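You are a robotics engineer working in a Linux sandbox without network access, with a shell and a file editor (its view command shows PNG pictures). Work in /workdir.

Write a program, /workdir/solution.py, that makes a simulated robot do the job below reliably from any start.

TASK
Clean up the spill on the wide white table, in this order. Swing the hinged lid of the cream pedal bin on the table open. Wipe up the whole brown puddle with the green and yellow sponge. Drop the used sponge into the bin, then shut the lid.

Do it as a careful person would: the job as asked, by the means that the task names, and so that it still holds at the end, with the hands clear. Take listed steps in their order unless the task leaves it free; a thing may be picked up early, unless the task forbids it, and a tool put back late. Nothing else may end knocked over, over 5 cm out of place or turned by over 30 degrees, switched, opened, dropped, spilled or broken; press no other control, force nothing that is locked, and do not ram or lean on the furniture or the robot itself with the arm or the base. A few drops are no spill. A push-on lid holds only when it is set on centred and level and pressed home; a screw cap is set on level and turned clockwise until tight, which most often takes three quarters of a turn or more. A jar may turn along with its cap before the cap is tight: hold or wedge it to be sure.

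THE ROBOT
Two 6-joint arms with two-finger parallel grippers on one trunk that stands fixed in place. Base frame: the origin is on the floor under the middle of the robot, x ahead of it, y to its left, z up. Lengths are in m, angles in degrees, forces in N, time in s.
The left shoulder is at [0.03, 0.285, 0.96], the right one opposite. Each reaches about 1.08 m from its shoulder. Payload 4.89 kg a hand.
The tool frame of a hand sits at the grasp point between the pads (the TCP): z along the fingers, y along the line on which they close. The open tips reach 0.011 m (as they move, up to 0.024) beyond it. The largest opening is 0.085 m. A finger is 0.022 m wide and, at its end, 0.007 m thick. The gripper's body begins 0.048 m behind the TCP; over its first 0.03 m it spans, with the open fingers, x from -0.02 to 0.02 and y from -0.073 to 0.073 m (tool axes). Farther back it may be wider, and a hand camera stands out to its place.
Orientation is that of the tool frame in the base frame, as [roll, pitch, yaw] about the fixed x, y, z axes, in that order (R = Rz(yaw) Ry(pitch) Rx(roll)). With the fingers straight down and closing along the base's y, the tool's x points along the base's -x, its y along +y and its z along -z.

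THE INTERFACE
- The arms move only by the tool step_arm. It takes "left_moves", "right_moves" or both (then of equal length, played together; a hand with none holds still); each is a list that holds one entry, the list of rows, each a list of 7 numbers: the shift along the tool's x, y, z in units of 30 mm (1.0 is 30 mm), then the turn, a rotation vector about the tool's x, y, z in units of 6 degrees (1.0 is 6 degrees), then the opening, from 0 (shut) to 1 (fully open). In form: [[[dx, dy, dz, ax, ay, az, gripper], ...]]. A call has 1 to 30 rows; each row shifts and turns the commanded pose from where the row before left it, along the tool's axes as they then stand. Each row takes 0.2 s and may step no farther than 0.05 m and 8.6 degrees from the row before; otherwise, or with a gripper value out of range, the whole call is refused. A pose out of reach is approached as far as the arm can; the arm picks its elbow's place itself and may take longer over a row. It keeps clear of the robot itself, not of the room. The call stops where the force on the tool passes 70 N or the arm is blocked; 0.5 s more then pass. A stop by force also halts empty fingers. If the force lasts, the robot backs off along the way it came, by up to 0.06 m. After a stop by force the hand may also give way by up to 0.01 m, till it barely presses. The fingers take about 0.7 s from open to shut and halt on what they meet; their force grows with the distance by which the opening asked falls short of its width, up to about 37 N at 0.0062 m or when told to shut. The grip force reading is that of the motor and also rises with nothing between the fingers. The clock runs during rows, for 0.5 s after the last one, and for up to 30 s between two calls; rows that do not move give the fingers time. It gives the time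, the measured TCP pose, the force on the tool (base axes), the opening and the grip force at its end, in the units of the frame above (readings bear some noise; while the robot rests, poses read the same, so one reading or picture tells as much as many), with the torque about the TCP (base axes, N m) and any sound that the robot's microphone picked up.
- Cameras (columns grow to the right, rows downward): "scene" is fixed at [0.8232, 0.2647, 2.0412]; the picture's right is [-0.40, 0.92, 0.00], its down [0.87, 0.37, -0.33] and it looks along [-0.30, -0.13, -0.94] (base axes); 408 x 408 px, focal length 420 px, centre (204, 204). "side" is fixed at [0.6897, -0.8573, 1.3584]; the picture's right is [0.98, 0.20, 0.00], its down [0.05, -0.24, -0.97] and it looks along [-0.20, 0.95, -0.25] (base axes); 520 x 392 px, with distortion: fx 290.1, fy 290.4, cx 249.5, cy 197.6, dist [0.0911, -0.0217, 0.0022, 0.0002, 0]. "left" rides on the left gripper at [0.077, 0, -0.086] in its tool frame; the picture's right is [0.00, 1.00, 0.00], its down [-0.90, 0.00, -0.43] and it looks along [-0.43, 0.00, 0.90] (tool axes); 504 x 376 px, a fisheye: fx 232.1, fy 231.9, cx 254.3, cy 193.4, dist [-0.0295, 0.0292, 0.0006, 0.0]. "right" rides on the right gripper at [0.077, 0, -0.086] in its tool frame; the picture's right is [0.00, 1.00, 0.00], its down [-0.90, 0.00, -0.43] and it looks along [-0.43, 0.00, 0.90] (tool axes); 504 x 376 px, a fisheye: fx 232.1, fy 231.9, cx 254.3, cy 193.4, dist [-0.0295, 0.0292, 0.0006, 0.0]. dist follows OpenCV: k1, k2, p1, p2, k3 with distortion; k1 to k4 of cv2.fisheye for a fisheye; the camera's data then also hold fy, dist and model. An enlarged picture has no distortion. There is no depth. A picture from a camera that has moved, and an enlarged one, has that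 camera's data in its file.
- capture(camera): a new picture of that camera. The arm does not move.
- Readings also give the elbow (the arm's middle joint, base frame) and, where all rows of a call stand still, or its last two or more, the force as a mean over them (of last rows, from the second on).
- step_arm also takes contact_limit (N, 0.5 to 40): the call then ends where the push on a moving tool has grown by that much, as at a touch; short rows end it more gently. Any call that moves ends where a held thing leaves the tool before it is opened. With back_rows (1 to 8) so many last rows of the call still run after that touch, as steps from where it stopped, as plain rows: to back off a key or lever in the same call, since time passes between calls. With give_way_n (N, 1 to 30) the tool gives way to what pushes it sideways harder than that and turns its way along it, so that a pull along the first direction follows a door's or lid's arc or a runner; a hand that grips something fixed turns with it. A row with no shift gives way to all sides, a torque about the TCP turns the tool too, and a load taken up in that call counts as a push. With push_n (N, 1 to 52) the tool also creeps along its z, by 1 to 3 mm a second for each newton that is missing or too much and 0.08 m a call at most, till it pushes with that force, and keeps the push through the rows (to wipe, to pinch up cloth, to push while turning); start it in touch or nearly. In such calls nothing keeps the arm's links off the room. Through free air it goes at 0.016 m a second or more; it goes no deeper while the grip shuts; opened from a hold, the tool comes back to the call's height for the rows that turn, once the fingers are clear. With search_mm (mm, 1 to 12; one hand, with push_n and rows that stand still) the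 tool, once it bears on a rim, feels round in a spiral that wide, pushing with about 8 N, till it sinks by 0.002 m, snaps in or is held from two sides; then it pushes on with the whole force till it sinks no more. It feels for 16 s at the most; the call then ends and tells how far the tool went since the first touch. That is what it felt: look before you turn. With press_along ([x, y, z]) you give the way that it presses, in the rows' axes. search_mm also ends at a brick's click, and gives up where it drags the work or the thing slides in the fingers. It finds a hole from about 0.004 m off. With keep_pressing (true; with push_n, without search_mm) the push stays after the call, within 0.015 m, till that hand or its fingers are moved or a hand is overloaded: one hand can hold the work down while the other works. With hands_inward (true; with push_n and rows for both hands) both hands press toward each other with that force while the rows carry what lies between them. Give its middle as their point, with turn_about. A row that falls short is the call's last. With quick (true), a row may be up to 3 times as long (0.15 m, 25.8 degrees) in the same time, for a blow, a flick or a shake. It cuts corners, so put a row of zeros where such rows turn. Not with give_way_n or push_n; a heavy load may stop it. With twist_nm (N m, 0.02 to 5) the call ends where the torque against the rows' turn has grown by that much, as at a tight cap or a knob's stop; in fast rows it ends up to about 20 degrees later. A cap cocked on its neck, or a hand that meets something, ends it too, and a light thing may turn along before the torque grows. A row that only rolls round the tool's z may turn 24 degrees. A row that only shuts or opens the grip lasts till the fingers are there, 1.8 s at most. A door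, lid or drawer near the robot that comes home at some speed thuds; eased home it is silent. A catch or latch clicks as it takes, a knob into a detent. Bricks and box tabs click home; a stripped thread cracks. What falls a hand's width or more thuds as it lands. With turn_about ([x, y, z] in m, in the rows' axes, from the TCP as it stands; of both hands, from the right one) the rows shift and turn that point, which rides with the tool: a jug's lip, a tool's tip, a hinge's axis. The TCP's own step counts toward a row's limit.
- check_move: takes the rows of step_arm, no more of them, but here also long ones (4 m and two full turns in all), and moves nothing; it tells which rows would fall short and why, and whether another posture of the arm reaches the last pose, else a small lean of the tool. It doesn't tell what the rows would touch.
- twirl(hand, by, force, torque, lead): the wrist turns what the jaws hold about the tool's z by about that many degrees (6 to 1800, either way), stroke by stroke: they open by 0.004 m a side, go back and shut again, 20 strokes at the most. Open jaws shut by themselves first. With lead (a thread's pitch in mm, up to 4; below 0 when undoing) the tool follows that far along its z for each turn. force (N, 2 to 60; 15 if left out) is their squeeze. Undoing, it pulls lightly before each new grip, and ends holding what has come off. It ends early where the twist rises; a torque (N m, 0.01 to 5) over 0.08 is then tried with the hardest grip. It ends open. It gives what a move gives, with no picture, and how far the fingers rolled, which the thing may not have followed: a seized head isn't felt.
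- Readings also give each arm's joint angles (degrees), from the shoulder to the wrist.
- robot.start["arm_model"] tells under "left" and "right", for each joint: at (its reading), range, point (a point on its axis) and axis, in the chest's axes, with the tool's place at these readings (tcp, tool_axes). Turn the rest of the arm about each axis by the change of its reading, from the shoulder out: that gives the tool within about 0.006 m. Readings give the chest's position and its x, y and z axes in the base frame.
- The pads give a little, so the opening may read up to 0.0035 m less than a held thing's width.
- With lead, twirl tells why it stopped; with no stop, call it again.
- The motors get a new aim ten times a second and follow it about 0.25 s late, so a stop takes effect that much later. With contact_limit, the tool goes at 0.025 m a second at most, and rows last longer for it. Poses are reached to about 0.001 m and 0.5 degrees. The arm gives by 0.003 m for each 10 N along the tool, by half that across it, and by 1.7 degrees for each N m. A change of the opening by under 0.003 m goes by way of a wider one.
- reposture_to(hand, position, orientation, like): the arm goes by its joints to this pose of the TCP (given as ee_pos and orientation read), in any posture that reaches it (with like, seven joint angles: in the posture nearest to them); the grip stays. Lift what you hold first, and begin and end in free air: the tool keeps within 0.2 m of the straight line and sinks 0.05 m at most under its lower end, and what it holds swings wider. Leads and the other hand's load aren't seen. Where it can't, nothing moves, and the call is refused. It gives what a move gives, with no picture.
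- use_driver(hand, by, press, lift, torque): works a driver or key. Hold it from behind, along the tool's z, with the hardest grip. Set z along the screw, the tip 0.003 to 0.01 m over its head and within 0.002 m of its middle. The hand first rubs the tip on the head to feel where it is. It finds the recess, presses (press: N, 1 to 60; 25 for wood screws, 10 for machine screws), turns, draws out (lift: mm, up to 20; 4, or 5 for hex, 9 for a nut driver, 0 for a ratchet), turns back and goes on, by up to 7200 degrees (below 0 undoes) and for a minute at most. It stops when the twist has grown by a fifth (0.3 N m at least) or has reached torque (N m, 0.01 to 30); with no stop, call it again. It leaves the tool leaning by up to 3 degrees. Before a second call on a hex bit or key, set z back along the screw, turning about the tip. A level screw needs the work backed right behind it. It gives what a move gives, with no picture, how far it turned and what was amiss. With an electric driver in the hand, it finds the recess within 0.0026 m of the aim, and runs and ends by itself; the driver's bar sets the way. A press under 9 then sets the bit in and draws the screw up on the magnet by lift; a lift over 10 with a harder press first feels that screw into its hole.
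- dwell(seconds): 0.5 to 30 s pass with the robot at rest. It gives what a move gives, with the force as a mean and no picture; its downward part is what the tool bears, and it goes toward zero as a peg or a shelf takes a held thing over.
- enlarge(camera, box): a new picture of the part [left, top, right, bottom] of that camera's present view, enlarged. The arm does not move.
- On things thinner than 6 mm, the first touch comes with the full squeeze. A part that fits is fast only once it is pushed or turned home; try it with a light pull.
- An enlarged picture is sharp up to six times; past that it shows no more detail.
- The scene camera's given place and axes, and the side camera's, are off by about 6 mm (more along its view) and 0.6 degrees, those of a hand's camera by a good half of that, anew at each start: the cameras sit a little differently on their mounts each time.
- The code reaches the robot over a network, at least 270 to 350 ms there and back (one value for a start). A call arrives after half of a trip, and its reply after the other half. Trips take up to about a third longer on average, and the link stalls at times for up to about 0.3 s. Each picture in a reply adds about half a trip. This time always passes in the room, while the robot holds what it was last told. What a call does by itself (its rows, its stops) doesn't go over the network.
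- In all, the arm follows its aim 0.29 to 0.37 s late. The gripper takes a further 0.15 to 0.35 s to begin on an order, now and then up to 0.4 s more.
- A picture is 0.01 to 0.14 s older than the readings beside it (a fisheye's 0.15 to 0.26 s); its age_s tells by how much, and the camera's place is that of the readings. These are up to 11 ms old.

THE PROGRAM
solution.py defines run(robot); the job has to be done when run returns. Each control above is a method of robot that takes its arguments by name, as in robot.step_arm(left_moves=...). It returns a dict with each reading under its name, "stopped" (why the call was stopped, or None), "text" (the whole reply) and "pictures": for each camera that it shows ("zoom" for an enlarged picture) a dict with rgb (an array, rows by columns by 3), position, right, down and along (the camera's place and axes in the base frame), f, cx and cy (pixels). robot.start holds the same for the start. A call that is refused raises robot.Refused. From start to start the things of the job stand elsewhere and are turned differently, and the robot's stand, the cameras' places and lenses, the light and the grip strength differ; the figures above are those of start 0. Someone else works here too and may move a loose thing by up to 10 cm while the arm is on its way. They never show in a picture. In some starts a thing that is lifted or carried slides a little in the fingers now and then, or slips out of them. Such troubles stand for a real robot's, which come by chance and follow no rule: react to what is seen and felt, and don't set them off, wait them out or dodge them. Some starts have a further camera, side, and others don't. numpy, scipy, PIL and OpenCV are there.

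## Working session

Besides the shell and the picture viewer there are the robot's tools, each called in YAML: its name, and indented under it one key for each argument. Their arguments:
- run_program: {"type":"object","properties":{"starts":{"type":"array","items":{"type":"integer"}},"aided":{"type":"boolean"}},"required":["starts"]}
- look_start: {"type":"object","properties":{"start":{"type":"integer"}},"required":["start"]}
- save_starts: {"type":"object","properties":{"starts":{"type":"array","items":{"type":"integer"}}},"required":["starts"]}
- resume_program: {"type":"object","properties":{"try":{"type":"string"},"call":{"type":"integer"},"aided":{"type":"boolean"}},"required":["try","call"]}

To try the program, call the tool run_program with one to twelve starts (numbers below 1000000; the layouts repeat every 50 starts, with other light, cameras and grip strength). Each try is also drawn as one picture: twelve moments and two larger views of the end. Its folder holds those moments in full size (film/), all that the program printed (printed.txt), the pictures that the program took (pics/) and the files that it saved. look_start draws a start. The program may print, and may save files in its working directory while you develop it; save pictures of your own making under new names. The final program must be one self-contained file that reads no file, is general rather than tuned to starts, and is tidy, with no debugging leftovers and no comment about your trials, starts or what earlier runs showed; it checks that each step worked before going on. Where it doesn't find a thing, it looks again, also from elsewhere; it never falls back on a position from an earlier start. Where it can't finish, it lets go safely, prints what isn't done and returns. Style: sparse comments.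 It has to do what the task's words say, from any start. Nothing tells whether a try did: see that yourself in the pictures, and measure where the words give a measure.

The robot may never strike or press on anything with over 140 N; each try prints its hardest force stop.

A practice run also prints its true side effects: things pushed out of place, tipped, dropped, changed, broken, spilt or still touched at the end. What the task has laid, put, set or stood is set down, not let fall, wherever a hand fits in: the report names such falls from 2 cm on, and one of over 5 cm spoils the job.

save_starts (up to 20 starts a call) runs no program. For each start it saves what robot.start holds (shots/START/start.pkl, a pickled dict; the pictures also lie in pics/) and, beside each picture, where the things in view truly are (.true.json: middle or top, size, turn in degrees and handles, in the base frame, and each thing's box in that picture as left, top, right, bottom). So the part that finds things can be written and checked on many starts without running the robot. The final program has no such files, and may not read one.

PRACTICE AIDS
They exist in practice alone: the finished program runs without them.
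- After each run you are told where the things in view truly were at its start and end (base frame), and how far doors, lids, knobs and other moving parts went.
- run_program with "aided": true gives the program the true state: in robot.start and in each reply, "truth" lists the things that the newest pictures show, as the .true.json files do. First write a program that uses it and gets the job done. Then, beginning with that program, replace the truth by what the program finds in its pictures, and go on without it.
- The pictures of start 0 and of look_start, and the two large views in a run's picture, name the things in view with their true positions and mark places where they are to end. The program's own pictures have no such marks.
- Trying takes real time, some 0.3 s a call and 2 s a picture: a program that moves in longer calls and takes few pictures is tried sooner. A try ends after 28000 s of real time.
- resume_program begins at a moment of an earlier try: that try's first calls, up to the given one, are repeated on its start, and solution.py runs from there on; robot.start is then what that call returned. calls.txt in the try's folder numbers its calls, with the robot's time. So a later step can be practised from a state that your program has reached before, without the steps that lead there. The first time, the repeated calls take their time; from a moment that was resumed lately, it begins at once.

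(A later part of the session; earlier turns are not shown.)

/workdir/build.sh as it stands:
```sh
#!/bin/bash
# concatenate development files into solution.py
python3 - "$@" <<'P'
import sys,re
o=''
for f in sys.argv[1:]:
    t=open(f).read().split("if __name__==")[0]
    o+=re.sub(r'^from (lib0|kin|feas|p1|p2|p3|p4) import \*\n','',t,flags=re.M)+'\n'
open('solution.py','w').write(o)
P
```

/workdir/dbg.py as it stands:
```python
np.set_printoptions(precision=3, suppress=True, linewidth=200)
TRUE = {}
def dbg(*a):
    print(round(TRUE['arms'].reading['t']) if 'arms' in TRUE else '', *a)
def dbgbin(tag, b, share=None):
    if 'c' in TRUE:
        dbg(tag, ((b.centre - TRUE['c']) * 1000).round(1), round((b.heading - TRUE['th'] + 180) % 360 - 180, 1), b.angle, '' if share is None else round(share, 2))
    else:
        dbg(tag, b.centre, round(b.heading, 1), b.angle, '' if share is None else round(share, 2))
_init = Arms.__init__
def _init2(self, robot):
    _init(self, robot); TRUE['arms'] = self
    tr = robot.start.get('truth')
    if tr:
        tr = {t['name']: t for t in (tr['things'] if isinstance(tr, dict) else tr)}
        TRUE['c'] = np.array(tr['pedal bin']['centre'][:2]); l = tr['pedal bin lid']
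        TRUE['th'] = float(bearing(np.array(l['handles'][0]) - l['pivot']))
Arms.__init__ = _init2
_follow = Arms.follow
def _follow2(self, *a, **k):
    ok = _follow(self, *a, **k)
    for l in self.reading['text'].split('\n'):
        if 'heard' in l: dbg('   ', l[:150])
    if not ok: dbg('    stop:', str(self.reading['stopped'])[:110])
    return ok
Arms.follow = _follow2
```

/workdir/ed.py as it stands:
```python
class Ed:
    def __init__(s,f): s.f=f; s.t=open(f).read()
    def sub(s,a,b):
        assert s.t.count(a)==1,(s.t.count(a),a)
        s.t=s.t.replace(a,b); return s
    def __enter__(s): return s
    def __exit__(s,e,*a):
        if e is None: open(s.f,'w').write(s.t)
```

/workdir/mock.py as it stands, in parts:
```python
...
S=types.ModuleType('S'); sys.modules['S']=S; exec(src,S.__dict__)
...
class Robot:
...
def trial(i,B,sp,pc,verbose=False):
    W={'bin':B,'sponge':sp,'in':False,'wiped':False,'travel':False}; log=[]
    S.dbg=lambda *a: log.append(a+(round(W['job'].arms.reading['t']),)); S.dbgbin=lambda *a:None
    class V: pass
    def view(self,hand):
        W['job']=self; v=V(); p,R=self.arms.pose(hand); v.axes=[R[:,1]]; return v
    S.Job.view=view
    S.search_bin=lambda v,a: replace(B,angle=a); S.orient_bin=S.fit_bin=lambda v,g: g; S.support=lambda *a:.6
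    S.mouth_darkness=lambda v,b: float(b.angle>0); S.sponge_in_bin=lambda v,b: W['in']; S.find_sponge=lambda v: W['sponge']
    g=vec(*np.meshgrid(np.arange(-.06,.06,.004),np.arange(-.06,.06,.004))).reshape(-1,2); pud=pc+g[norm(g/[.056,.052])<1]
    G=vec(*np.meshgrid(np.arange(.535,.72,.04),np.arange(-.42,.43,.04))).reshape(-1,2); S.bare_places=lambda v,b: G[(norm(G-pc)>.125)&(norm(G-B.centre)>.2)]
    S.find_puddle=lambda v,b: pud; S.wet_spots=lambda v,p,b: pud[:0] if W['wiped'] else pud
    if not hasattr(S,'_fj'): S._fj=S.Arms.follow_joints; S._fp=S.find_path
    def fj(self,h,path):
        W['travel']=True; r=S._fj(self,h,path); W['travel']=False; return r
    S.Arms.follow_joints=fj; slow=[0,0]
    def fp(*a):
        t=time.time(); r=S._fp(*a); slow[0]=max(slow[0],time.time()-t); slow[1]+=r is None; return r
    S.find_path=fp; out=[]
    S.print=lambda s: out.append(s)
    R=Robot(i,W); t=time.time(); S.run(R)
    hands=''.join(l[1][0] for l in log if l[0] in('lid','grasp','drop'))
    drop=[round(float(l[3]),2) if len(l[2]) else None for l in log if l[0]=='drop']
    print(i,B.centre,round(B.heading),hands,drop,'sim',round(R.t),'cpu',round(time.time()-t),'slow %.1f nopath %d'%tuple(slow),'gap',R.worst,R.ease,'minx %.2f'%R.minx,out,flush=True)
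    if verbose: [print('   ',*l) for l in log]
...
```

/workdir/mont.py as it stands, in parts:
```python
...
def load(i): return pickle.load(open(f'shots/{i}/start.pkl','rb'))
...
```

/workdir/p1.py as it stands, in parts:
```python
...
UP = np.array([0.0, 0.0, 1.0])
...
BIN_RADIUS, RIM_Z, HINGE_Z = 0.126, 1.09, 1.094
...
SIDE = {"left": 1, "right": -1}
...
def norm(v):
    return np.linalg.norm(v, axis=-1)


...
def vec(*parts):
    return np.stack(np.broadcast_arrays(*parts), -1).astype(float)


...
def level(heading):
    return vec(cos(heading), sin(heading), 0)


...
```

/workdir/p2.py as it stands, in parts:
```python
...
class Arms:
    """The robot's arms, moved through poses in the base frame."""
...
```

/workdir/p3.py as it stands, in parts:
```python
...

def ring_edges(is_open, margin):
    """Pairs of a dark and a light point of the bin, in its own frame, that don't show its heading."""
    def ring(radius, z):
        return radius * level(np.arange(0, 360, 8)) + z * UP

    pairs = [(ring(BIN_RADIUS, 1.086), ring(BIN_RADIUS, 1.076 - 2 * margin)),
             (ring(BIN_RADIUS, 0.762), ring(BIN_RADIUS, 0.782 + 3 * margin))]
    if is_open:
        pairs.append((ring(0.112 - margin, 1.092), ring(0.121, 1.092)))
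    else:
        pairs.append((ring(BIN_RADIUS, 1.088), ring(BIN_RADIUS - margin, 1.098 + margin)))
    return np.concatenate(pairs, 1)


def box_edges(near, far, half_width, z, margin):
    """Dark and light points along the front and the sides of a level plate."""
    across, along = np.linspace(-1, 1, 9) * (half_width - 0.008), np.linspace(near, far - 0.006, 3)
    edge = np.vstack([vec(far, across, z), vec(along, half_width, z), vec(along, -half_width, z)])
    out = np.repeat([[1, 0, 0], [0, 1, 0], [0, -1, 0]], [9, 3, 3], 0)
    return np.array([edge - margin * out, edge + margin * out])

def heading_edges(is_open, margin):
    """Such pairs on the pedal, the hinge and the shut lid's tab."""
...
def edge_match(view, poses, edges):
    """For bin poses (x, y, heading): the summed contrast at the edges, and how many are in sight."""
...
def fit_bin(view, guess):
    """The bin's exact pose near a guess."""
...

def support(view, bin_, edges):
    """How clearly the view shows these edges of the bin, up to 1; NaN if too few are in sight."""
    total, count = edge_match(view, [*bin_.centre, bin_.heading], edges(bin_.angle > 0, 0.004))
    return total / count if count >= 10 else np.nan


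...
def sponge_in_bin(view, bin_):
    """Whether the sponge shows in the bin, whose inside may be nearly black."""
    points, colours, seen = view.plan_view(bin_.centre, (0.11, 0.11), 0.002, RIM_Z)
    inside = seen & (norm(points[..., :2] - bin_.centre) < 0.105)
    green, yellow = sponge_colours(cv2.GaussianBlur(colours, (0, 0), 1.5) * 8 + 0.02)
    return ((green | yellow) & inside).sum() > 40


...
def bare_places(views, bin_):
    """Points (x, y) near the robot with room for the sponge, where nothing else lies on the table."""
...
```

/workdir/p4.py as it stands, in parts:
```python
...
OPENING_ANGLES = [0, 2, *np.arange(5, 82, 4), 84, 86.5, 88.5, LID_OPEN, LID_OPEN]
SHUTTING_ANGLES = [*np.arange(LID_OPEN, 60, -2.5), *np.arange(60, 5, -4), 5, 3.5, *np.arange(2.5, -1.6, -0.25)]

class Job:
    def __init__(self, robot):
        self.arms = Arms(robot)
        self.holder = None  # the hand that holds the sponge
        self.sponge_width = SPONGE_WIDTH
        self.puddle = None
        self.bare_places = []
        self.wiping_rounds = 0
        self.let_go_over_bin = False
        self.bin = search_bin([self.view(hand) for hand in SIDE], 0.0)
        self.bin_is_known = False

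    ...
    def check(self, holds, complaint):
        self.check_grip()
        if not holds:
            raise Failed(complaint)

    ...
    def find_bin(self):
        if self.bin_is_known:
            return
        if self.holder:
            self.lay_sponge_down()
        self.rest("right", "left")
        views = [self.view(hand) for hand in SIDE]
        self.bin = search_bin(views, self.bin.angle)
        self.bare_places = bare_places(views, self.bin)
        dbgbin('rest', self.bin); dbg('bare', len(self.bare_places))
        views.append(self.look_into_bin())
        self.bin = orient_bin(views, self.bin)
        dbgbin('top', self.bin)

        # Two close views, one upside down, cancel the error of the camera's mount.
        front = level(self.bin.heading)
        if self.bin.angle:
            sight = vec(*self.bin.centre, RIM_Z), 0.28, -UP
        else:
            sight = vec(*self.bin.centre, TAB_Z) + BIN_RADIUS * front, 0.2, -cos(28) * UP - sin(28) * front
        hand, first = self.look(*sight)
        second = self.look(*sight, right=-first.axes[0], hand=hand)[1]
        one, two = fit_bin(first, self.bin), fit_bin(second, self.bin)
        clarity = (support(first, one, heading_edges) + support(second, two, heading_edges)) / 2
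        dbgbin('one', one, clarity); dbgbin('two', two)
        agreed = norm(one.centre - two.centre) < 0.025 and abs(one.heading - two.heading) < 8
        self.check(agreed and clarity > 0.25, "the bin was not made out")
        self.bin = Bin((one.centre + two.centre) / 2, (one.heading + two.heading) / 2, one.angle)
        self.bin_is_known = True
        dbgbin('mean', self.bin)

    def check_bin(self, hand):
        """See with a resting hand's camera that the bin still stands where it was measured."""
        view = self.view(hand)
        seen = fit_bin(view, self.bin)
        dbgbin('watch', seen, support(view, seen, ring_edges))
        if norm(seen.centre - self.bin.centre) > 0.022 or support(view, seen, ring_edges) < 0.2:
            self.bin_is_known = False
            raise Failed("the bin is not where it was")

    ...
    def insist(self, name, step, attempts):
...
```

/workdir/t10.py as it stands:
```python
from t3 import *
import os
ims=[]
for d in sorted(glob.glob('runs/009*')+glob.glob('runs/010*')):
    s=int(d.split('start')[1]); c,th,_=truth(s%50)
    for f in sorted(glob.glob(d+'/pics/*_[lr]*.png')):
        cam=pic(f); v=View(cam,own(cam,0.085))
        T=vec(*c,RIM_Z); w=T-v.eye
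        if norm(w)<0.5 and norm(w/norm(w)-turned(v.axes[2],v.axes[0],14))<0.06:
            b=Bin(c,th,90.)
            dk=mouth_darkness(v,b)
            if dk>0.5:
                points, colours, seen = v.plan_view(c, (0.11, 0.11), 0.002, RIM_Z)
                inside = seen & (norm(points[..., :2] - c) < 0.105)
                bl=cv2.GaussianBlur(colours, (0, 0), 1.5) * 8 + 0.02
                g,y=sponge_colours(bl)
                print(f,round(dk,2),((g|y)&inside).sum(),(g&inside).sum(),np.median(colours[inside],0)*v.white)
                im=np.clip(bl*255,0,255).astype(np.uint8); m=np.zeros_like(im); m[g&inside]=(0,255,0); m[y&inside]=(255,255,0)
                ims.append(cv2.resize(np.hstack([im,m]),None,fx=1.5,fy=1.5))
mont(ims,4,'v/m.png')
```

```bash
cd /workdir && python3 - <<'E'
from ed import Ed
with Ed('p3.py') as e:
    e.sub('''def ring_edges(is_open, margin):
    """Pairs of a dark and a light point of the bin, in its own frame, that don't show its heading."""
    def ring(radius, z):
        return radius * level(np.arange(0, 360, 8)) + z * UP

    pairs = [(ring(BIN_RADIUS, 1.086), ring(BIN_RADIUS, 1.076 - 2 * margin)),
             (ring(BIN_RADIUS, 0.762), ring(BIN_RADIUS, 0.782 + 3 * margin))]
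    if is_open:
        pairs.append((ring(0.112 - margin, 1.092), ring(0.121, 1.092)))
    else:
        pairs.append((ring(BIN_RADIUS, 1.088), ring(BIN_RADIUS - margin, 1.098 + margin)))
    return np.concatenate(pairs, 1)
''','''def ring(radius, z):
    return radius * level(np.arange(0, 360, 8)) + z * UP


def body_edges(margin):
    """Pairs of a dark and a light point, in the bin's own frame, along its upper and lower band."""
    return np.concatenate([(ring(BIN_RADIUS, 1.086), ring(BIN_RADIUS, 1.076 - 2 * margin)),
                           (ring(BIN_RADIUS, 0.762), ring(BIN_RADIUS, 0.782 + 3 * margin))], 1)


def ring_edges(is_open, margin):
    """Those pairs, and more round the mouth or the shut lid."""
    if is_open:
        top = ring(0.112 - margin, 1.092), ring(0.121, 1.092)
    else:
        top = ring(BIN_RADIUS, 1.088), ring(BIN_RADIUS - margin, 1.098 + margin)
    return np.concatenate([body_edges(margin), top], 1)
''')
    e.sub('''def support(view, bin_, edges):
    """How clearly the view shows these edges of the bin, up to 1; NaN if too few are in sight."""
    total, count = edge_match(view, [*bin_.centre, bin_.heading], edges(bin_.angle > 0, 0.004))
    return total / count if count >= 10 else np.nan
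''','''def clarity(view, bin_):
    """How clearly the view shows the parts that give the bin's heading, up to 1."""
    total, count = edge_match(view, [*bin_.centre, bin_.heading], heading_edges(bin_.angle > 0, 0.004))
    return total / max(count, 10)


def body_place(view, expected, trust=0.0):
    """Where the view shows the bin's body; the expected place is kept unless another beats it by trust."""
    near = np.linspace(-0.12, 0.12, 61)
    places = expected + vec(*np.meshgrid(near, near)).reshape(-1, 2)
    scores = edge_match(view, vec(*places.T, 0), body_edges(0.005))[0]
    return expected if scores[norm(places - expected) < 0.012].max() + trust > scores.max() else places[scores.argmax()]
''')
    e.sub('''    """Whether the sponge shows in the bin, whose inside may be nearly black."""''','''    """Whether a solid patch of the sponge's colours shows in the bin, whose inside is dim."""''')
    e.sub('''    return ((green | yellow) & inside).sum() > 40
''','''    return cv2.erode(((green | yellow) & inside).astype(np.uint8), np.ones((8, 8), np.uint8)).any()
''')
with Ed('p4.py') as e:
    e.sub('''        self.bare_places = bare_places(views, self.bin)
''','''        self.bare_places = bare_places(views, self.bin)
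        self.seen_from_rest = {hand: body_place(view, self.bin.centre) for hand, view in zip(SIDE, views)}
''')
    e.sub('''        self.bare_places = []
''','''        self.bare_places = []
        self.seen_from_rest = {}
''')
    e.sub('''        clarity = (support(first, one, heading_edges) + support(second, two, heading_edges)) / 2
        dbgbin('one', one, clarity); dbgbin('two', two)
''','''        dbgbin('one', one, clarity(first, one))
        dbgbin('two', two, clarity(second, two))
''')
    e.sub('''        self.check(agreed and clarity > 0.25, "the bin was not made out")''','''        self.check(agreed and clarity(first, one) + clarity(second, two) > 0.5, "the bin was not made out")''')
    e.sub('''        view = self.view(hand)
        seen = fit_bin(view, self.bin)
        dbgbin('watch', seen, support(view, seen, ring_edges))
        if norm(seen.centre - self.bin.centre) > 0.022 or support(view, seen, ring_edges) < 0.2:
''','''        expected = self.seen_from_rest[hand]
        if norm(body_place(self.view(hand), expected, trust=3) - expected) > 0.01:
''')
    e.sub('''5, 3.5, *np.arange(2.5, -1.6, -0.25)]''','''6, 4.5, 3.5, 3,
                   *np.arange(2.5, -1.3, -0.15)]''')
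    e.sub('''        dbgbin('rest', self.bin); dbg('bare', len(self.bare_places))
''','''        dbgbin('rest', self.bin)
''')
with Ed('mock.py') as e:
    e.sub("S.support=lambda *a:.6","S.clarity=lambda *a:.6; S.body_place=lambda v,e,trust=0: e")
with Ed('dbg.py') as e:
    e.sub('''_follow = Arms.follow
def _follow2(self, *a, **k):
    ok = _follow(self, *a, **k)
    for l in self.reading['text'].split('\\n'):
        if 'heard' in l: dbg('   ', l[:150])
    if not ok: dbg('    stop:', str(self.reading['stopped'])[:110])
    return ok
Arms.follow = _follow2''','''class Spy:
    def __init__(s, robot): s.robot = robot; s.start = robot.start; s.Refused = robot.Refused; s.n = 0; s.last = {}
    def __getattr__(s, name):
        def call(**k):
            r = getattr(s.robot, name)(**k); s.n += 1
            for l in r['text'].split('\\n'):
                if 'heard' in l: print(round(r['t']), '    #%d' % s.n, l[:150])
            if r.get('stopped'): print(round(r['t']), '    #%d stop:' % s.n, str(r['stopped'])[:130])
            for t in r.get('truth') or []:
                if isinstance(t, dict) and 'centre' in t and t['name'] in ('pedal bin', 'sponge'):
                    c = np.array(t['centre']); old = s.last.get(t['name'], c); s.last[t['name']] = c
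                    if norm(c - old) > 0.005 and c[2] < 0.93 and old[2] < 0.93: print(round(r['t']), '    #%d TRUE' % s.n, t['name'], old, c)
            return r
        return call''')
    e.sub("_init(self, robot);","_init(self, Spy(robot));")
E
sed -i 's/print(f,round(dk,2),/print(f,sponge_in_bin(v,b),round(dk,2),/' t10.py; python3 t10.py; cat runs/010_start33/printed.txt | tail -12; python3 -c "
import json;d=json.load(open('shots/3/pics/000_scene.true.json'));print(json.dumps(d)[:1500])"; ./build.sh p1.py p2.py p3.py dbg.py p4.py; python3 mock.py "[0]"
```

```text
runs/009_start27/pics/036_left.png False 1.0 0 0 [20.025 19.49  18.979]
runs/009_start27/pics/075_left.png True 1.0 483 483 [19.116 20.524 18.02 ]
runs/009_start34/pics/030_left.png False 1.0 35 35 [1.733 1.417 1.142]
runs/009_start34/pics/032_left.png False 1.0 57 52 [2.    1.732 1.418]
runs/010_start3/pics/037_left.png False 1.0 0 0 [21.    21.819 22.723]
runs/010_start3/pics/080_left.png True 1.0 676 672 [22.906 25.728 24.427]
runs/010_start33/pics/031_left.png False 1.0 77 77 [6.522 6.371 5.995]
runs/010_start33/pics/094_left.png True 1.0 960 954 [5.247 5.893 4.989]
runs/010_start34/pics/032_left.png False 1.0 81 81 [2.089 1.831 1.491]
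runs/010_start34/pics/093_left.png False 1.0 279 246 [2.328 1.992 1.343]
runs/010_start37/pics/031_left.png False 1.0 32 32 [6.052 6.621 6.31 ]
runs/010_start37/pics/075_left.png True 1.0 764 759 [6.003 6.69  5.984]
170 seen (array([ 0.575, -0.261]), 39, 0.06)
179 held 6.3 0.0439
179 drop left [   0.    -193.364   -0.     133.051    2.139 -119.406] 0.9926136479486388
190 watch [-6.4 -2.7] 0.5 90.0 0.54
193     heard: thud
198 darkness 1.0
198 lid left [-15.481 -14.645   0.     -0.434   0.511  -0.344]
206 watch [-6.4 -3.2] 4.0 90.0 0.47
223     heard: thud
223 swung [0.4, 0.3, -0.2]
235 darkness 0.0
All done.
{"time_s": 0.0, "things": [{"name": "pedal bin lid", "centre": [0.657, 0.205, 1.108], "handles": [[0.682, 0.071, 1.096]], "moves": "turns", "axis": [-0.98, -0.18, 0.0], "pivot": [0.634, 0.329, 1.094], "now": -0.0, "shut_open": [0.0, 94.0]}, {"name": "sponge", "centre": [0.551, -0.443, 0.761], "corners": [[0.587, -0.403, 0.762], [0.5, -0.425, 0.774], [0.515, -0.483, 0.748], [0.602, -0.461, 0.748]], "top_z": 0.777}, {"name": "pedal bin", "centre": [0.657, 0.206, 0.917], "size": [0.25, 0.25, 0.345], "yaw": 11.0, "tilt": 0, "foot_top_z": [0.745, 1.09]}]}
0 [0.655 0.165] 111 lrrl [0.75] sim 161 cpu 25 slow 0.6 nopath 0 gap (0.03, 109) (0.47, 1, 'r', (25, 14, 24, 36, 89, 22)) minx 0.56 ['All done.']
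```

run_program:
  starts: [33,0,8,9,10,15]
  aided: true

```text
start 33: the program ran to its end; ended at 246 s after 82 calls; force stops 0; side effects: none; picture: runs/011_start33/film.png
truly, at the start (base frame, m): pedal bin lid middle [0.608, 0.25, 1.108], turned to -0.0 degrees (shut 0.0, open 94.0); sponge middle [0.633, -0.358, 0.761]; pedal bin middle [0.607, 0.249, 0.917], turned 149.0 degrees
truly, at the end (base frame, m): pedal bin lid middle [0.608, 0.25, 1.108], turned to -0.0 degrees (shut 0.0, open 94.0); sponge middle [0.602, 0.26, 0.785]; pedal bin middle [0.607, 0.249, 0.917], turned 149.0 degrees
truly, parts that move: pedal bin lid turns from 0 (shut) to 94 (open) degrees: -0 at the start, -0 to 89.9 on the way, -0 at the end; pedal turns from 0 (shut) to 6 (open) degrees: -0 at the start, -0 to -0 on the way, -0 at the end; ultraviolet torch button slides from 0 (shut) to 2 (open) mm: -0 at the start, -0 to -0 on the way, -0 at the end; jet lighter trigger slides from 0 (shut) to 2 (open) mm: -0 at the start, -0 to -0 on the way, -0 at the end
14 rest [3. 0.] 1.3 0.0 
24 darkness 0.0
24 top [3. 0.] 1.3 0.0 
36 one [-1.1 -4. ] -0.0 0.0 0.44
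36 two [-1.2  2.5] -0.0 0.0 0.56
36 mean [-1.2 -0.8] -0.0 0.0 
36 lid left [-20.499 -21.043   0.     -0.533   1.365  -0.538]
56 swung [0.1, -0.5, 0.3]
68 darkness 1.0
81 puddle [ 0.66  -0.077] 2021 [ 0.662 -0.078] 2164
81 grasp right [  39.339    0.    -163.481] [ 0.635 -0.355] 39 0.06
94 seen (array([ 0.635, -0.358]), 39, 0.06)
97 seen (array([ 0.636, -0.357]), 39, 0.06)
106     #37 TRUE sponge [ 0.634 -0.359  0.761] [ 0.634 -0.357  0.913]
106 held 4.9 0.0434
110     #39 TRUE sponge [ 0.634 -0.357  0.913] [ 0.686 -0.132  0.917]
111     #40 TRUE sponge [ 0.686 -0.132  0.917] [ 0.685 -0.131  0.784]
115     #41 stop: stopped in row 14 (right hand): the force on the tool changed by as much as was asked; the commanded pose now lies on the row's li
115     #41 TRUE sponge [ 0.685 -0.131  0.784] [ 0.687 -0.13   0.762]
115 touch True [ 0.689 -0.127  0.784]
122     #42 TRUE sponge [ 0.687 -0.13   0.762] [ 0.635 -0.041  0.762]
129     #43 TRUE sponge [ 0.635 -0.041  0.762] [ 0.682 -0.128  0.761]
129 wiped True 61 [ 0.686 -0.126  0.78 ] 6.9
131     #44 TRUE sponge [ 0.682 -0.128  0.761] [ 0.686 -0.128  0.917]
133 wet 0
133 drop right [  0.001 -39.556   0.149  19.867  36.811   7.909] 0.10711007904866054
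139     #48 TRUE sponge [ 0.574 -0.263  0.916] [ 0.573 -0.266  0.782]
142     #49 stop: stopped in row 13 (right hand): the force on the tool changed by as much as was asked; the commanded pose now lies on the row's li
142     #49 TRUE sponge [ 0.573 -0.266  0.782] [ 0.573 -0.265  0.762]
142 touch True [ 0.576 -0.263  0.784]
146 grasp left [-139.826    0.771  -51.443] [ 0.575 -0.265] 40 0.06
169 seen (array([ 0.573, -0.263]), 39, 0.06)
172 seen (array([ 0.572, -0.263]), 220, 0.06)
182     #64 TRUE sponge [ 0.573 -0.264  0.761] [ 0.573 -0.265  0.915]
182 held 5.9 0.0441
182 drop left [   0.    -193.364   -0.     133.051    2.139 -119.406] 0.9926136479486388
195     #68 heard: thud
200 darkness 1.0
200 lid left [-15.641 -16.724   0.     -1.701  -0.324  -0.555]
229 swung [0.1, 0.4, 0.3]
241 darkness 0.0
All done.

start 0: the program ran to its end; ended at 210 s after 66 calls; force stops 0; side effects: none; picture: runs/011_start0/film.png
truly, at the start (base frame, m): pedal bin lid middle [0.655, 0.166, 1.108], turned to -0.0 degrees (shut 0.0, open 94.0); sponge middle [0.555, -0.182, 0.761]; pedal bin middle [0.655, 0.165, 0.917], turned -159.0 degrees
truly, at the end (base frame, m): pedal bin lid middle [0.655, 0.166, 1.108], turned to -0.0 degrees (shut 0.0, open 94.0); sponge middle [0.682, 0.174, 0.785]; pedal bin middle [0.655, 0.165, 0.917], turned -159.0 degrees
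truly, parts that move: pedal bin lid turns from 0 (shut) to 94 (open) degrees: -0 at the start, -0 to 90.2 on the way, -0 at the end; pedal turns from 0 (shut) to 6 (open) degrees: -0 at the start, -0 to -0 on the way, -0 at the end; ultraviolet torch button slides from 0 (shut) to 2 (open) mm: -0 at the start, -0 to -0 on the way, -0 at the end; jet lighter trigger slides from 0 (shut) to 2 (open) mm: -0 at the start, -0 to -0 on the way, -0 at the end
14 rest [-5. -1.] 0.0 0.0 
23 darkness 0.0
23 top [-5. -1.] 0.0 0.0 
35 one [-2.  -3.4] 0.3 0.0 0.45
35 two [ 3.2 -1. ] 0.1 0.0 0.45
35 mean [ 0.6 -2.2] 0.2 0.0 
35 lid left [-81.53  -48.902  13.559  -1.915   1.617   0.316]
60 swung [-0.1, -0.2, 0.4]
71 darkness 1.0
79 puddle [ 0.656 -0.084] 2188 [ 0.66  -0.076] 2457
79 grasp right [-146.12     0.      47.196] [ 0.551 -0.187] 214 0.06
93 seen (array([ 0.554, -0.184]), 33, 0.06)
96 seen (array([ 0.554, -0.184]), 33, 0.06)
106     #37 TRUE sponge [ 0.556 -0.182  0.761] [ 0.556 -0.182  0.919]
106 held 6.6 0.0429
109     #39 TRUE sponge [ 0.556 -0.182  0.919] [ 0.697 -0.117  0.919]
110     #40 TRUE sponge [ 0.697 -0.117  0.919] [ 0.698 -0.117  0.784]
114     #41 stop: stopped in row 15 (right hand): the force on the tool changed by as much as was asked; the commanded pose now lies on the row's li
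114     #41 TRUE sponge [ 0.698 -0.117  0.784] [ 0.697 -0.117  0.762]
114 touch True [ 0.696 -0.12   0.781]
121     #42 TRUE sponge [ 0.697 -0.117  0.762] [ 0.622 -0.06   0.761]
128     #43 TRUE sponge [ 0.622 -0.06   0.761] [ 0.674 -0.08   0.761]
130     #44 TRUE sponge [ 0.674 -0.08   0.761] [ 0.698 -0.115  0.762]
130 wiped True 67 [ 0.696 -0.119  0.779] 7.1
132     #45 TRUE sponge [ 0.698 -0.115  0.762] [ 0.698 -0.119  0.918]
136 wet 0
136 drop right [  0.     31.254   0.066 227.926  16.731  53.319] 0.74654582421503
149     #50 heard: thud
164 darkness 1.0
164 lid left [-81.885 -62.848   8.347  -7.991   0.492   0.267]
192 swung [0.1, 0.4, -0.4]
205 darkness 0.0
All done.

start 8: the program ran to its end; ended at 232 s after 69 calls; force stops 0; side effects: none; picture: runs/011_start8/film.png
truly, at the start (base frame, m): pedal bin lid middle [0.61, 0.419, 1.108], turned to -0.0 degrees (shut 0.0, open 94.0); sponge middle [0.712, -0.608, 0.761]; pedal bin middle [0.61, 0.42, 0.917], turned 2.0 degrees
truly, at the end (base frame, m): pedal bin lid middle [0.61, 0.419, 1.108], turned to -0.0 degrees (shut 0.0, open 94.0); sponge middle [0.589, 0.449, 0.785]; pedal bin middle [0.61, 0.42, 0.917], turned 1.0 degrees
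truly, parts that move: pedal bin lid turns from 0 (shut) to 94 (open) degrees: -0 at the start, -0 to 89.9 on the way, -0 at the end; pedal turns from 0 (shut) to 6 (open) degrees: -0 at the start, -0 to -0 on the way, -0 at the end; jet lighter trigger slides from 0 (shut) to 2 (open) mm: -0 at the start, -0 to -0 on the way, -0 at the end; ultraviolet torch button slides from 0 (shut) to 2 (open) mm: -0 at the start, -0 to -0 on the way, -0 at the end
16 rest [ 5. -5.] -1.5 0.0 
25 darkness 0.0
25 top [5. 0.] -1.5 0.0 
38 one [-0.2  1.6] 0.3 0.0 0.89
38 two [0.2 2.4] -0.2 0.0 0.9
38 mean [0. 2.] 0.0 0.0 
38 lid left [75.409 48.357  8.519  1.126 -0.343 -0.901]
62 swung [0.3, -0.3, 0.5]
72 darkness 1.0
79 puddle [ 0.665 -0.13 ] 2112 [ 0.662 -0.127] 2315
79 grasp right [-230.181    0.     -14.32 ] [ 0.714 -0.615] -50 0.06
100 seen (array([ 0.708, -0.605]), 129, 0.06)
104 seen (array([ 0.707, -0.604]), 129, 0.06)
114     #38 TRUE sponge [ 0.712 -0.608  0.761] [ 0.712 -0.609  0.919]
114 held 6.3 0.0409
119     #40 TRUE sponge [ 0.712 -0.609  0.918] [ 0.679 -0.186  0.918]
120     #41 TRUE sponge [ 0.679 -0.186  0.918] [ 0.676 -0.186  0.783]
124     #42 stop: stopped in row 14 (right hand): the force on the tool changed by as much as was asked; the commanded pose now lies on the row's li
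124     #42 TRUE sponge [ 0.676 -0.186  0.783] [ 0.679 -0.184  0.762]
124 touch True [ 0.673 -0.182  0.783]
131     #43 TRUE sponge [ 0.679 -0.184  0.762] [ 0.648 -0.111  0.762]
138     #44 TRUE sponge [ 0.648 -0.111  0.762] [ 0.7   -0.125  0.762]
140     #45 TRUE sponge [ 0.7   -0.125  0.762] [ 0.679 -0.183  0.762]
140 wiped True 67 [ 0.672 -0.183  0.78 ] 7.4
142     #46 TRUE sponge [ 0.679 -0.183  0.762] [ 0.678 -0.185  0.918]
145 wet 0
145 drop right [  0.    -16.721   0.029  86.613  52.368  72.07 ] 0.7384482136727726
155     #51 heard: thud
173 darkness 1.0
173 lid left [76.518 62.394  7.239  2.048  2.562 -0.021]
208 swung [0.2, -0.6, -0.2]
222 darkness 0.0
All done.

start 9: the program ran to its end; ended at 311 s after 99 calls; force stops 0; side effects: none; picture: runs/011_start9/film.png
truly, at the start (base frame, m): pedal bin lid middle [0.61, 0.452, 1.108], turned to -0.0 degrees (shut 0.0, open 94.0); sponge middle [0.873, -0.256, 0.761]; pedal bin middle [0.61, 0.451, 0.917], turned -179.0 degrees
truly, at the end (base frame, m): pedal bin lid middle [0.61, 0.452, 1.108], turned to -0.0 degrees (shut 0.0, open 94.0); sponge middle [0.597, 0.474, 0.785]; pedal bin middle [0.61, 0.451, 0.917], turned -179.0 degrees
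truly, parts that move: pedal bin lid turns from 0 (shut) to 94 (open) degrees: -0 at the start, -0 to 90 on the way, -0 at the end; pedal turns from 0 (shut) to 6 (open) degrees: -0 at the start, -0 to -0 on the way, -0 at the end; ultraviolet torch button slides from 0 (shut) to 2 (open) mm: -0 at the start, -0 to -0 on the way, -0 at the end; jet lighter trigger slides from 0 (shut) to 2 (open) mm: -0 at the start, -0 to -0 on the way, -0 at the end
13 rest [0. 6.] -0.4 0.0 
22 darkness 0.0
22 top [0. 6.] -0.4 0.0 
35 one [1.3 1.4] 0.0 0.0 0.45
35 two [-1.1 -4.5] 0.0 0.0 0.43
35 mean [ 0.1 -1.6] 0.0 0.0 
35 lid left [-85.    -85.     24.405  -0.76  -27.316   0.201]
60 swung [0.0, 0.2, -0.5]
73 darkness 1.0
82 puddle [ 0.652 -0.079] 2011 [ 0.663 -0.074] 2349
82 grasp right [140.664   0.    -33.609] [ 0.861 -0.258] 141 0.06
99 seen (array([ 0.871, -0.253]), -24, 0.06)
103 seen (array([ 0.869, -0.253]), 157, 0.06)
112     #37 TRUE sponge [ 0.873 -0.256  0.761] [ 0.873 -0.257  0.918]
112 held 6.2 0.0438
116     #39 TRUE sponge [ 0.873 -0.257  0.918] [ 0.698 -0.119  0.919]
118     #40 TRUE sponge [ 0.698 -0.119  0.919] [ 0.699 -0.12   0.781]
121     #41 stop: stopped in row 14 (right hand): the force on the tool changed by as much as was asked; the commanded pose now lies on the row's li
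121     #41 TRUE sponge [ 0.699 -0.12   0.781] [ 0.699 -0.119  0.762]
121 touch True [ 0.695 -0.118  0.782]
128     #42 TRUE sponge [ 0.699 -0.119  0.762] [ 0.638 -0.105  0.761]
135     #43 TRUE sponge [ 0.638 -0.105  0.761] [ 0.668 -0.048  0.761]
140     #44 TRUE sponge [ 0.668 -0.048  0.761] [ 0.699 -0.115  0.761]
140 wiped True 77 [ 0.695 -0.117  0.779] 6.0
142     #45 TRUE sponge [ 0.699 -0.115  0.761] [ 0.701 -0.117  0.917]
144 wet 0
144 drop right [   0.004 -217.138    0.012   23.773   61.051   25.346] 0.10165167140493653
154     #49 TRUE sponge [ 0.609 -0.223  0.92 ] [ 0.611 -0.225  0.786]
158     #50 stop: stopped in row 14 (right hand): the force on the tool changed by as much as was asked; the commanded pose now lies on the row's li
158     #50 TRUE sponge [ 0.611 -0.225  0.786] [ 0.61  -0.223  0.762]
158 touch True [ 0.613 -0.221  0.783]
161 grasp left [219.33    0.    -15.109] [ 0.614 -0.222] 39 0.06
185 seen (array([ 0.607, -0.224]), 39, 0.06)
189 seen (array([ 0.606, -0.225]), 40, 0.06)
199     #65 TRUE sponge [ 0.611 -0.223  0.761] [ 0.61  -0.223  0.914]
199 held 6.0 0.0436
199 drop left [   0.    -198.719    0.    -216.909    0.     -66.679] 0.9999969630587927
215     #69 heard: thud
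220 darkness 1.0
While dropping the sponge into the bin: the sponge is not seen in the bin.
223 darkness 1.0
266 lid left [-32.954 -34.557  12.704  -1.616   6.121  -0.458]
295 swung [0.0, 0.3, 0.6]
306 darkness 0.0
All done.

start 10: the program ran to its end; ended at 326 s after 97 calls; force stops 0; side effects: none; picture: runs/011_start10/film.png
truly, at the start (base frame, m): pedal bin lid middle [0.644, 0.163, 1.108], turned to -0.0 degrees (shut 0.0, open 94.0); sponge middle [0.595, -0.413, 0.761]; pedal bin middle [0.645, 0.162, 0.917], turned -122.0 degrees
truly, at the end (base frame, m): pedal bin lid middle [0.644, 0.163, 1.108], turned to -0.0 degrees (shut 0.0, open 94.0); sponge middle [0.637, 0.238, 0.803]; pedal bin middle [0.645, 0.162, 0.917], turned -122.0 degrees
truly, parts that move: pedal bin lid turns from 0 (shut) to 94 (open) degrees: -0 at the start, -0 to 90.1 on the way, -0 at the end; pedal turns from 0 (shut) to 6 (open) degrees: -0 at the start, -0 to -0 on the way, -0 at the end; jet lighter trigger slides from 0 (shut) to 2 (open) mm: -0 at the start, -0 to -0 on the way, -0 at the end; ultraviolet torch button slides from 0 (shut) to 2 (open) mm: -0 at the start, -0 to -0 on the way, -0 at the end
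15 rest [-8. -6.] -3.8 0.0 
24 darkness 0.0
24 top [-8. -6.] -3.8 0.0 
37 one [-1.   0.9] -0.1 0.0 0.52
37 two [ 4.  -4.8] -11.7 0.0 0.49
While opening the lid: the bin was not made out.
44 rest [-8. -6.] -3.8 0.0 
53 darkness 0.0
53 top [-8. -6.] -3.8 0.0 
66 one [0.6 1.4] 0.1 0.0 0.51
66 two [ 2.4 -4.9] -11.9 0.0 0.47
While opening the lid: the bin was not made out.
73 rest [-8. -1.] -3.8 0.0 
82 darkness 0.0
82 top [-8. -6.] -3.8 0.0 
95 one [1.1 1.4] 0.0 0.0 0.52
95 two [ 1.9 -5.3] -11.8 0.0 0.46
While opening the lid: the bin was not made out.
101 rest [-8. -1.] -0.8 0.0 
111 darkness 0.0
111 top [-8. -1.] -0.8 0.0 
123 one [-0.3  1.2] 0.2 0.0 0.52
123 two [ 3.  -4.3] -0.2 0.0 0.5
123 mean [ 1.4 -1.5] -0.0 0.0 
123 lid right [-62.536 -66.376   2.763   2.838   0.572  -0.016]
156 swung [0.0, -0.1, -0.3]
173 darkness 1.0
180 puddle [ 0.654 -0.087] 1936 [ 0.662 -0.075] 2213
180 grasp right [-326.424    0.      19.356] [ 0.589 -0.42 ] 34 0.06
199 seen (array([ 0.6 , -0.41]), 34, 0.06)
203 seen (array([ 0.601, -0.41 ]), 34, 0.06)
212     #67 TRUE sponge [ 0.595 -0.413  0.761] [ 0.594 -0.413  0.922]
212 held 5.8 0.0434
221     #69 TRUE sponge [ 0.594 -0.413  0.922] [ 0.629 -0.148  0.925]
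224     #70 TRUE sponge [ 0.629 -0.148  0.925] [ 0.612 -0.088  0.919]
225     #71 TRUE sponge [ 0.612 -0.088  0.919] [ 0.614 -0.088  0.788]
230     #72 stop: stopped in row 17 (right hand): the force on the tool changed by as much as was asked; the commanded pose now lies on the row's li
230     #72 TRUE sponge [ 0.614 -0.088  0.788] [ 0.614 -0.088  0.762]
230 touch True [ 0.614 -0.095  0.779]
236     #73 TRUE sponge [ 0.614 -0.088  0.762] [ 0.627 -0.042  0.761]
244     #74 TRUE sponge [ 0.627 -0.042  0.761] [ 0.673 -0.065  0.761]
248     #75 TRUE sponge [ 0.673 -0.065  0.761] [ 0.615 -0.089  0.761]
248 wiped True 79 [ 0.613 -0.097  0.776] 7.4
250     #76 TRUE sponge [ 0.615 -0.089  0.761] [ 0.611 -0.088  0.921]
254 wet 0
254 drop right [  0.    162.991   0.    193.423   8.384  54.531] 0.9719513549738018
267     #81 heard: thud
273 darkness 1.0
273 lid right [-56.363 -55.912   0.      0.776  -2.492   0.743]
299 swung [-0.4, 0.5, -0.7]
321 darkness 0.0
All done.

start 15: the program ran to its end; ended at 213 s after 66 calls; force stops 0; side effects: none; picture: runs/011_start15/film.png
truly, at the start (base frame, m): pedal bin lid middle [0.612, 0.327, 1.108], turned to -0.0 degrees (shut 0.0, open 94.0); sponge middle [0.75, -0.139, 0.761]; pedal bin middle [0.611, 0.327, 0.917], turned 98.0 degrees
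truly, at the end (base frame, m): pedal bin lid middle [0.612, 0.327, 1.108], turned to -0.0 degrees (shut 0.0, open 94.0); sponge middle [0.613, 0.367, 0.785]; pedal bin middle [0.611, 0.327, 0.917], turned 98.0 degrees
truly, parts that move: pedal bin lid turns from 0 (shut) to 94 (open) degrees: -0 at the start, -0 to 89.8 on the way, -0 at the end; pedal turns from 0 (shut) to 6 (open) degrees: -0 at the start, -0 to -0 on the way, -0 at the end; ultraviolet torch button slides from 0 (shut) to 2 (open) mm: -0 at the start, -0 to -0 on the way, -0 at the end; jet lighter trigger slides from 0 (shut) to 2 (open) mm: -0 at the start, -0 to -0 on the way, -0 at the end
14 rest [ 7. -3.] -131.3 0.0 
23 darkness 0.0
23 top [12. -3.] 3.7 0.0 
35 one [-3.2 -3.2] -0.8 0.0 0.57
35 two [ 0.5 -0.3] 2.0 0.0 0.71
35 mean [-1.3 -1.7] 0.6 0.0 
35 lid left [-74.467 -66.718  10.543   0.031   1.137   0.805]
58 swung [-0.5, -0.3, -0.4]
70 darkness 1.0
84 puddle [ 0.667 -0.017] 2283 [ 0.66  -0.028] 2575
84 grasp right [106.109   0.     13.315] [ 0.749 -0.139] 106 0.06
95 seen (array([ 0.75 , -0.139]), 110, 0.06)
98 seen (array([ 0.75 , -0.138]), 109, 0.06)
108     #37 TRUE sponge [ 0.751 -0.139  0.761] [ 0.751 -0.14   0.914]
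108 held 6.1 0.0432
111     #39 TRUE sponge [ 0.751 -0.139  0.914] [ 0.634 -0.081  0.918]
112     #40 TRUE sponge [ 0.634 -0.081  0.918] [ 0.634 -0.082  0.784]
116     #41 stop: stopped in row 14 (right hand): the force on the tool changed by as much as was asked; the commanded pose now lies on the row's li
116     #41 TRUE sponge [ 0.634 -0.082  0.784] [ 0.633 -0.082  0.762]
116 touch True [ 0.633 -0.081  0.783]
123     #42 TRUE sponge [ 0.633 -0.082  0.762] [0.652 0.006 0.761]
130     #43 TRUE sponge [0.652 0.006 0.761] [ 0.693 -0.032  0.762]
132     #44 TRUE sponge [ 0.693 -0.032  0.762] [ 0.636 -0.08   0.762]
132 wiped True 67 [ 0.633 -0.081  0.78 ] 7.2
134     #45 TRUE sponge [ 0.636 -0.08   0.762] [ 0.634 -0.082  0.917]
136 wet 0
136 drop right [   0.      21.047    0.001 -270.      36.794   94.735] 0.8733555721456884
146     #50 heard: thud
164 darkness 1.0
164 lid left [-75.037 -63.697   9.921   3.355  -0.123   0.771]
194 swung [0.3, 1.1, -0.1]
206 darkness 0.0
All done.
```

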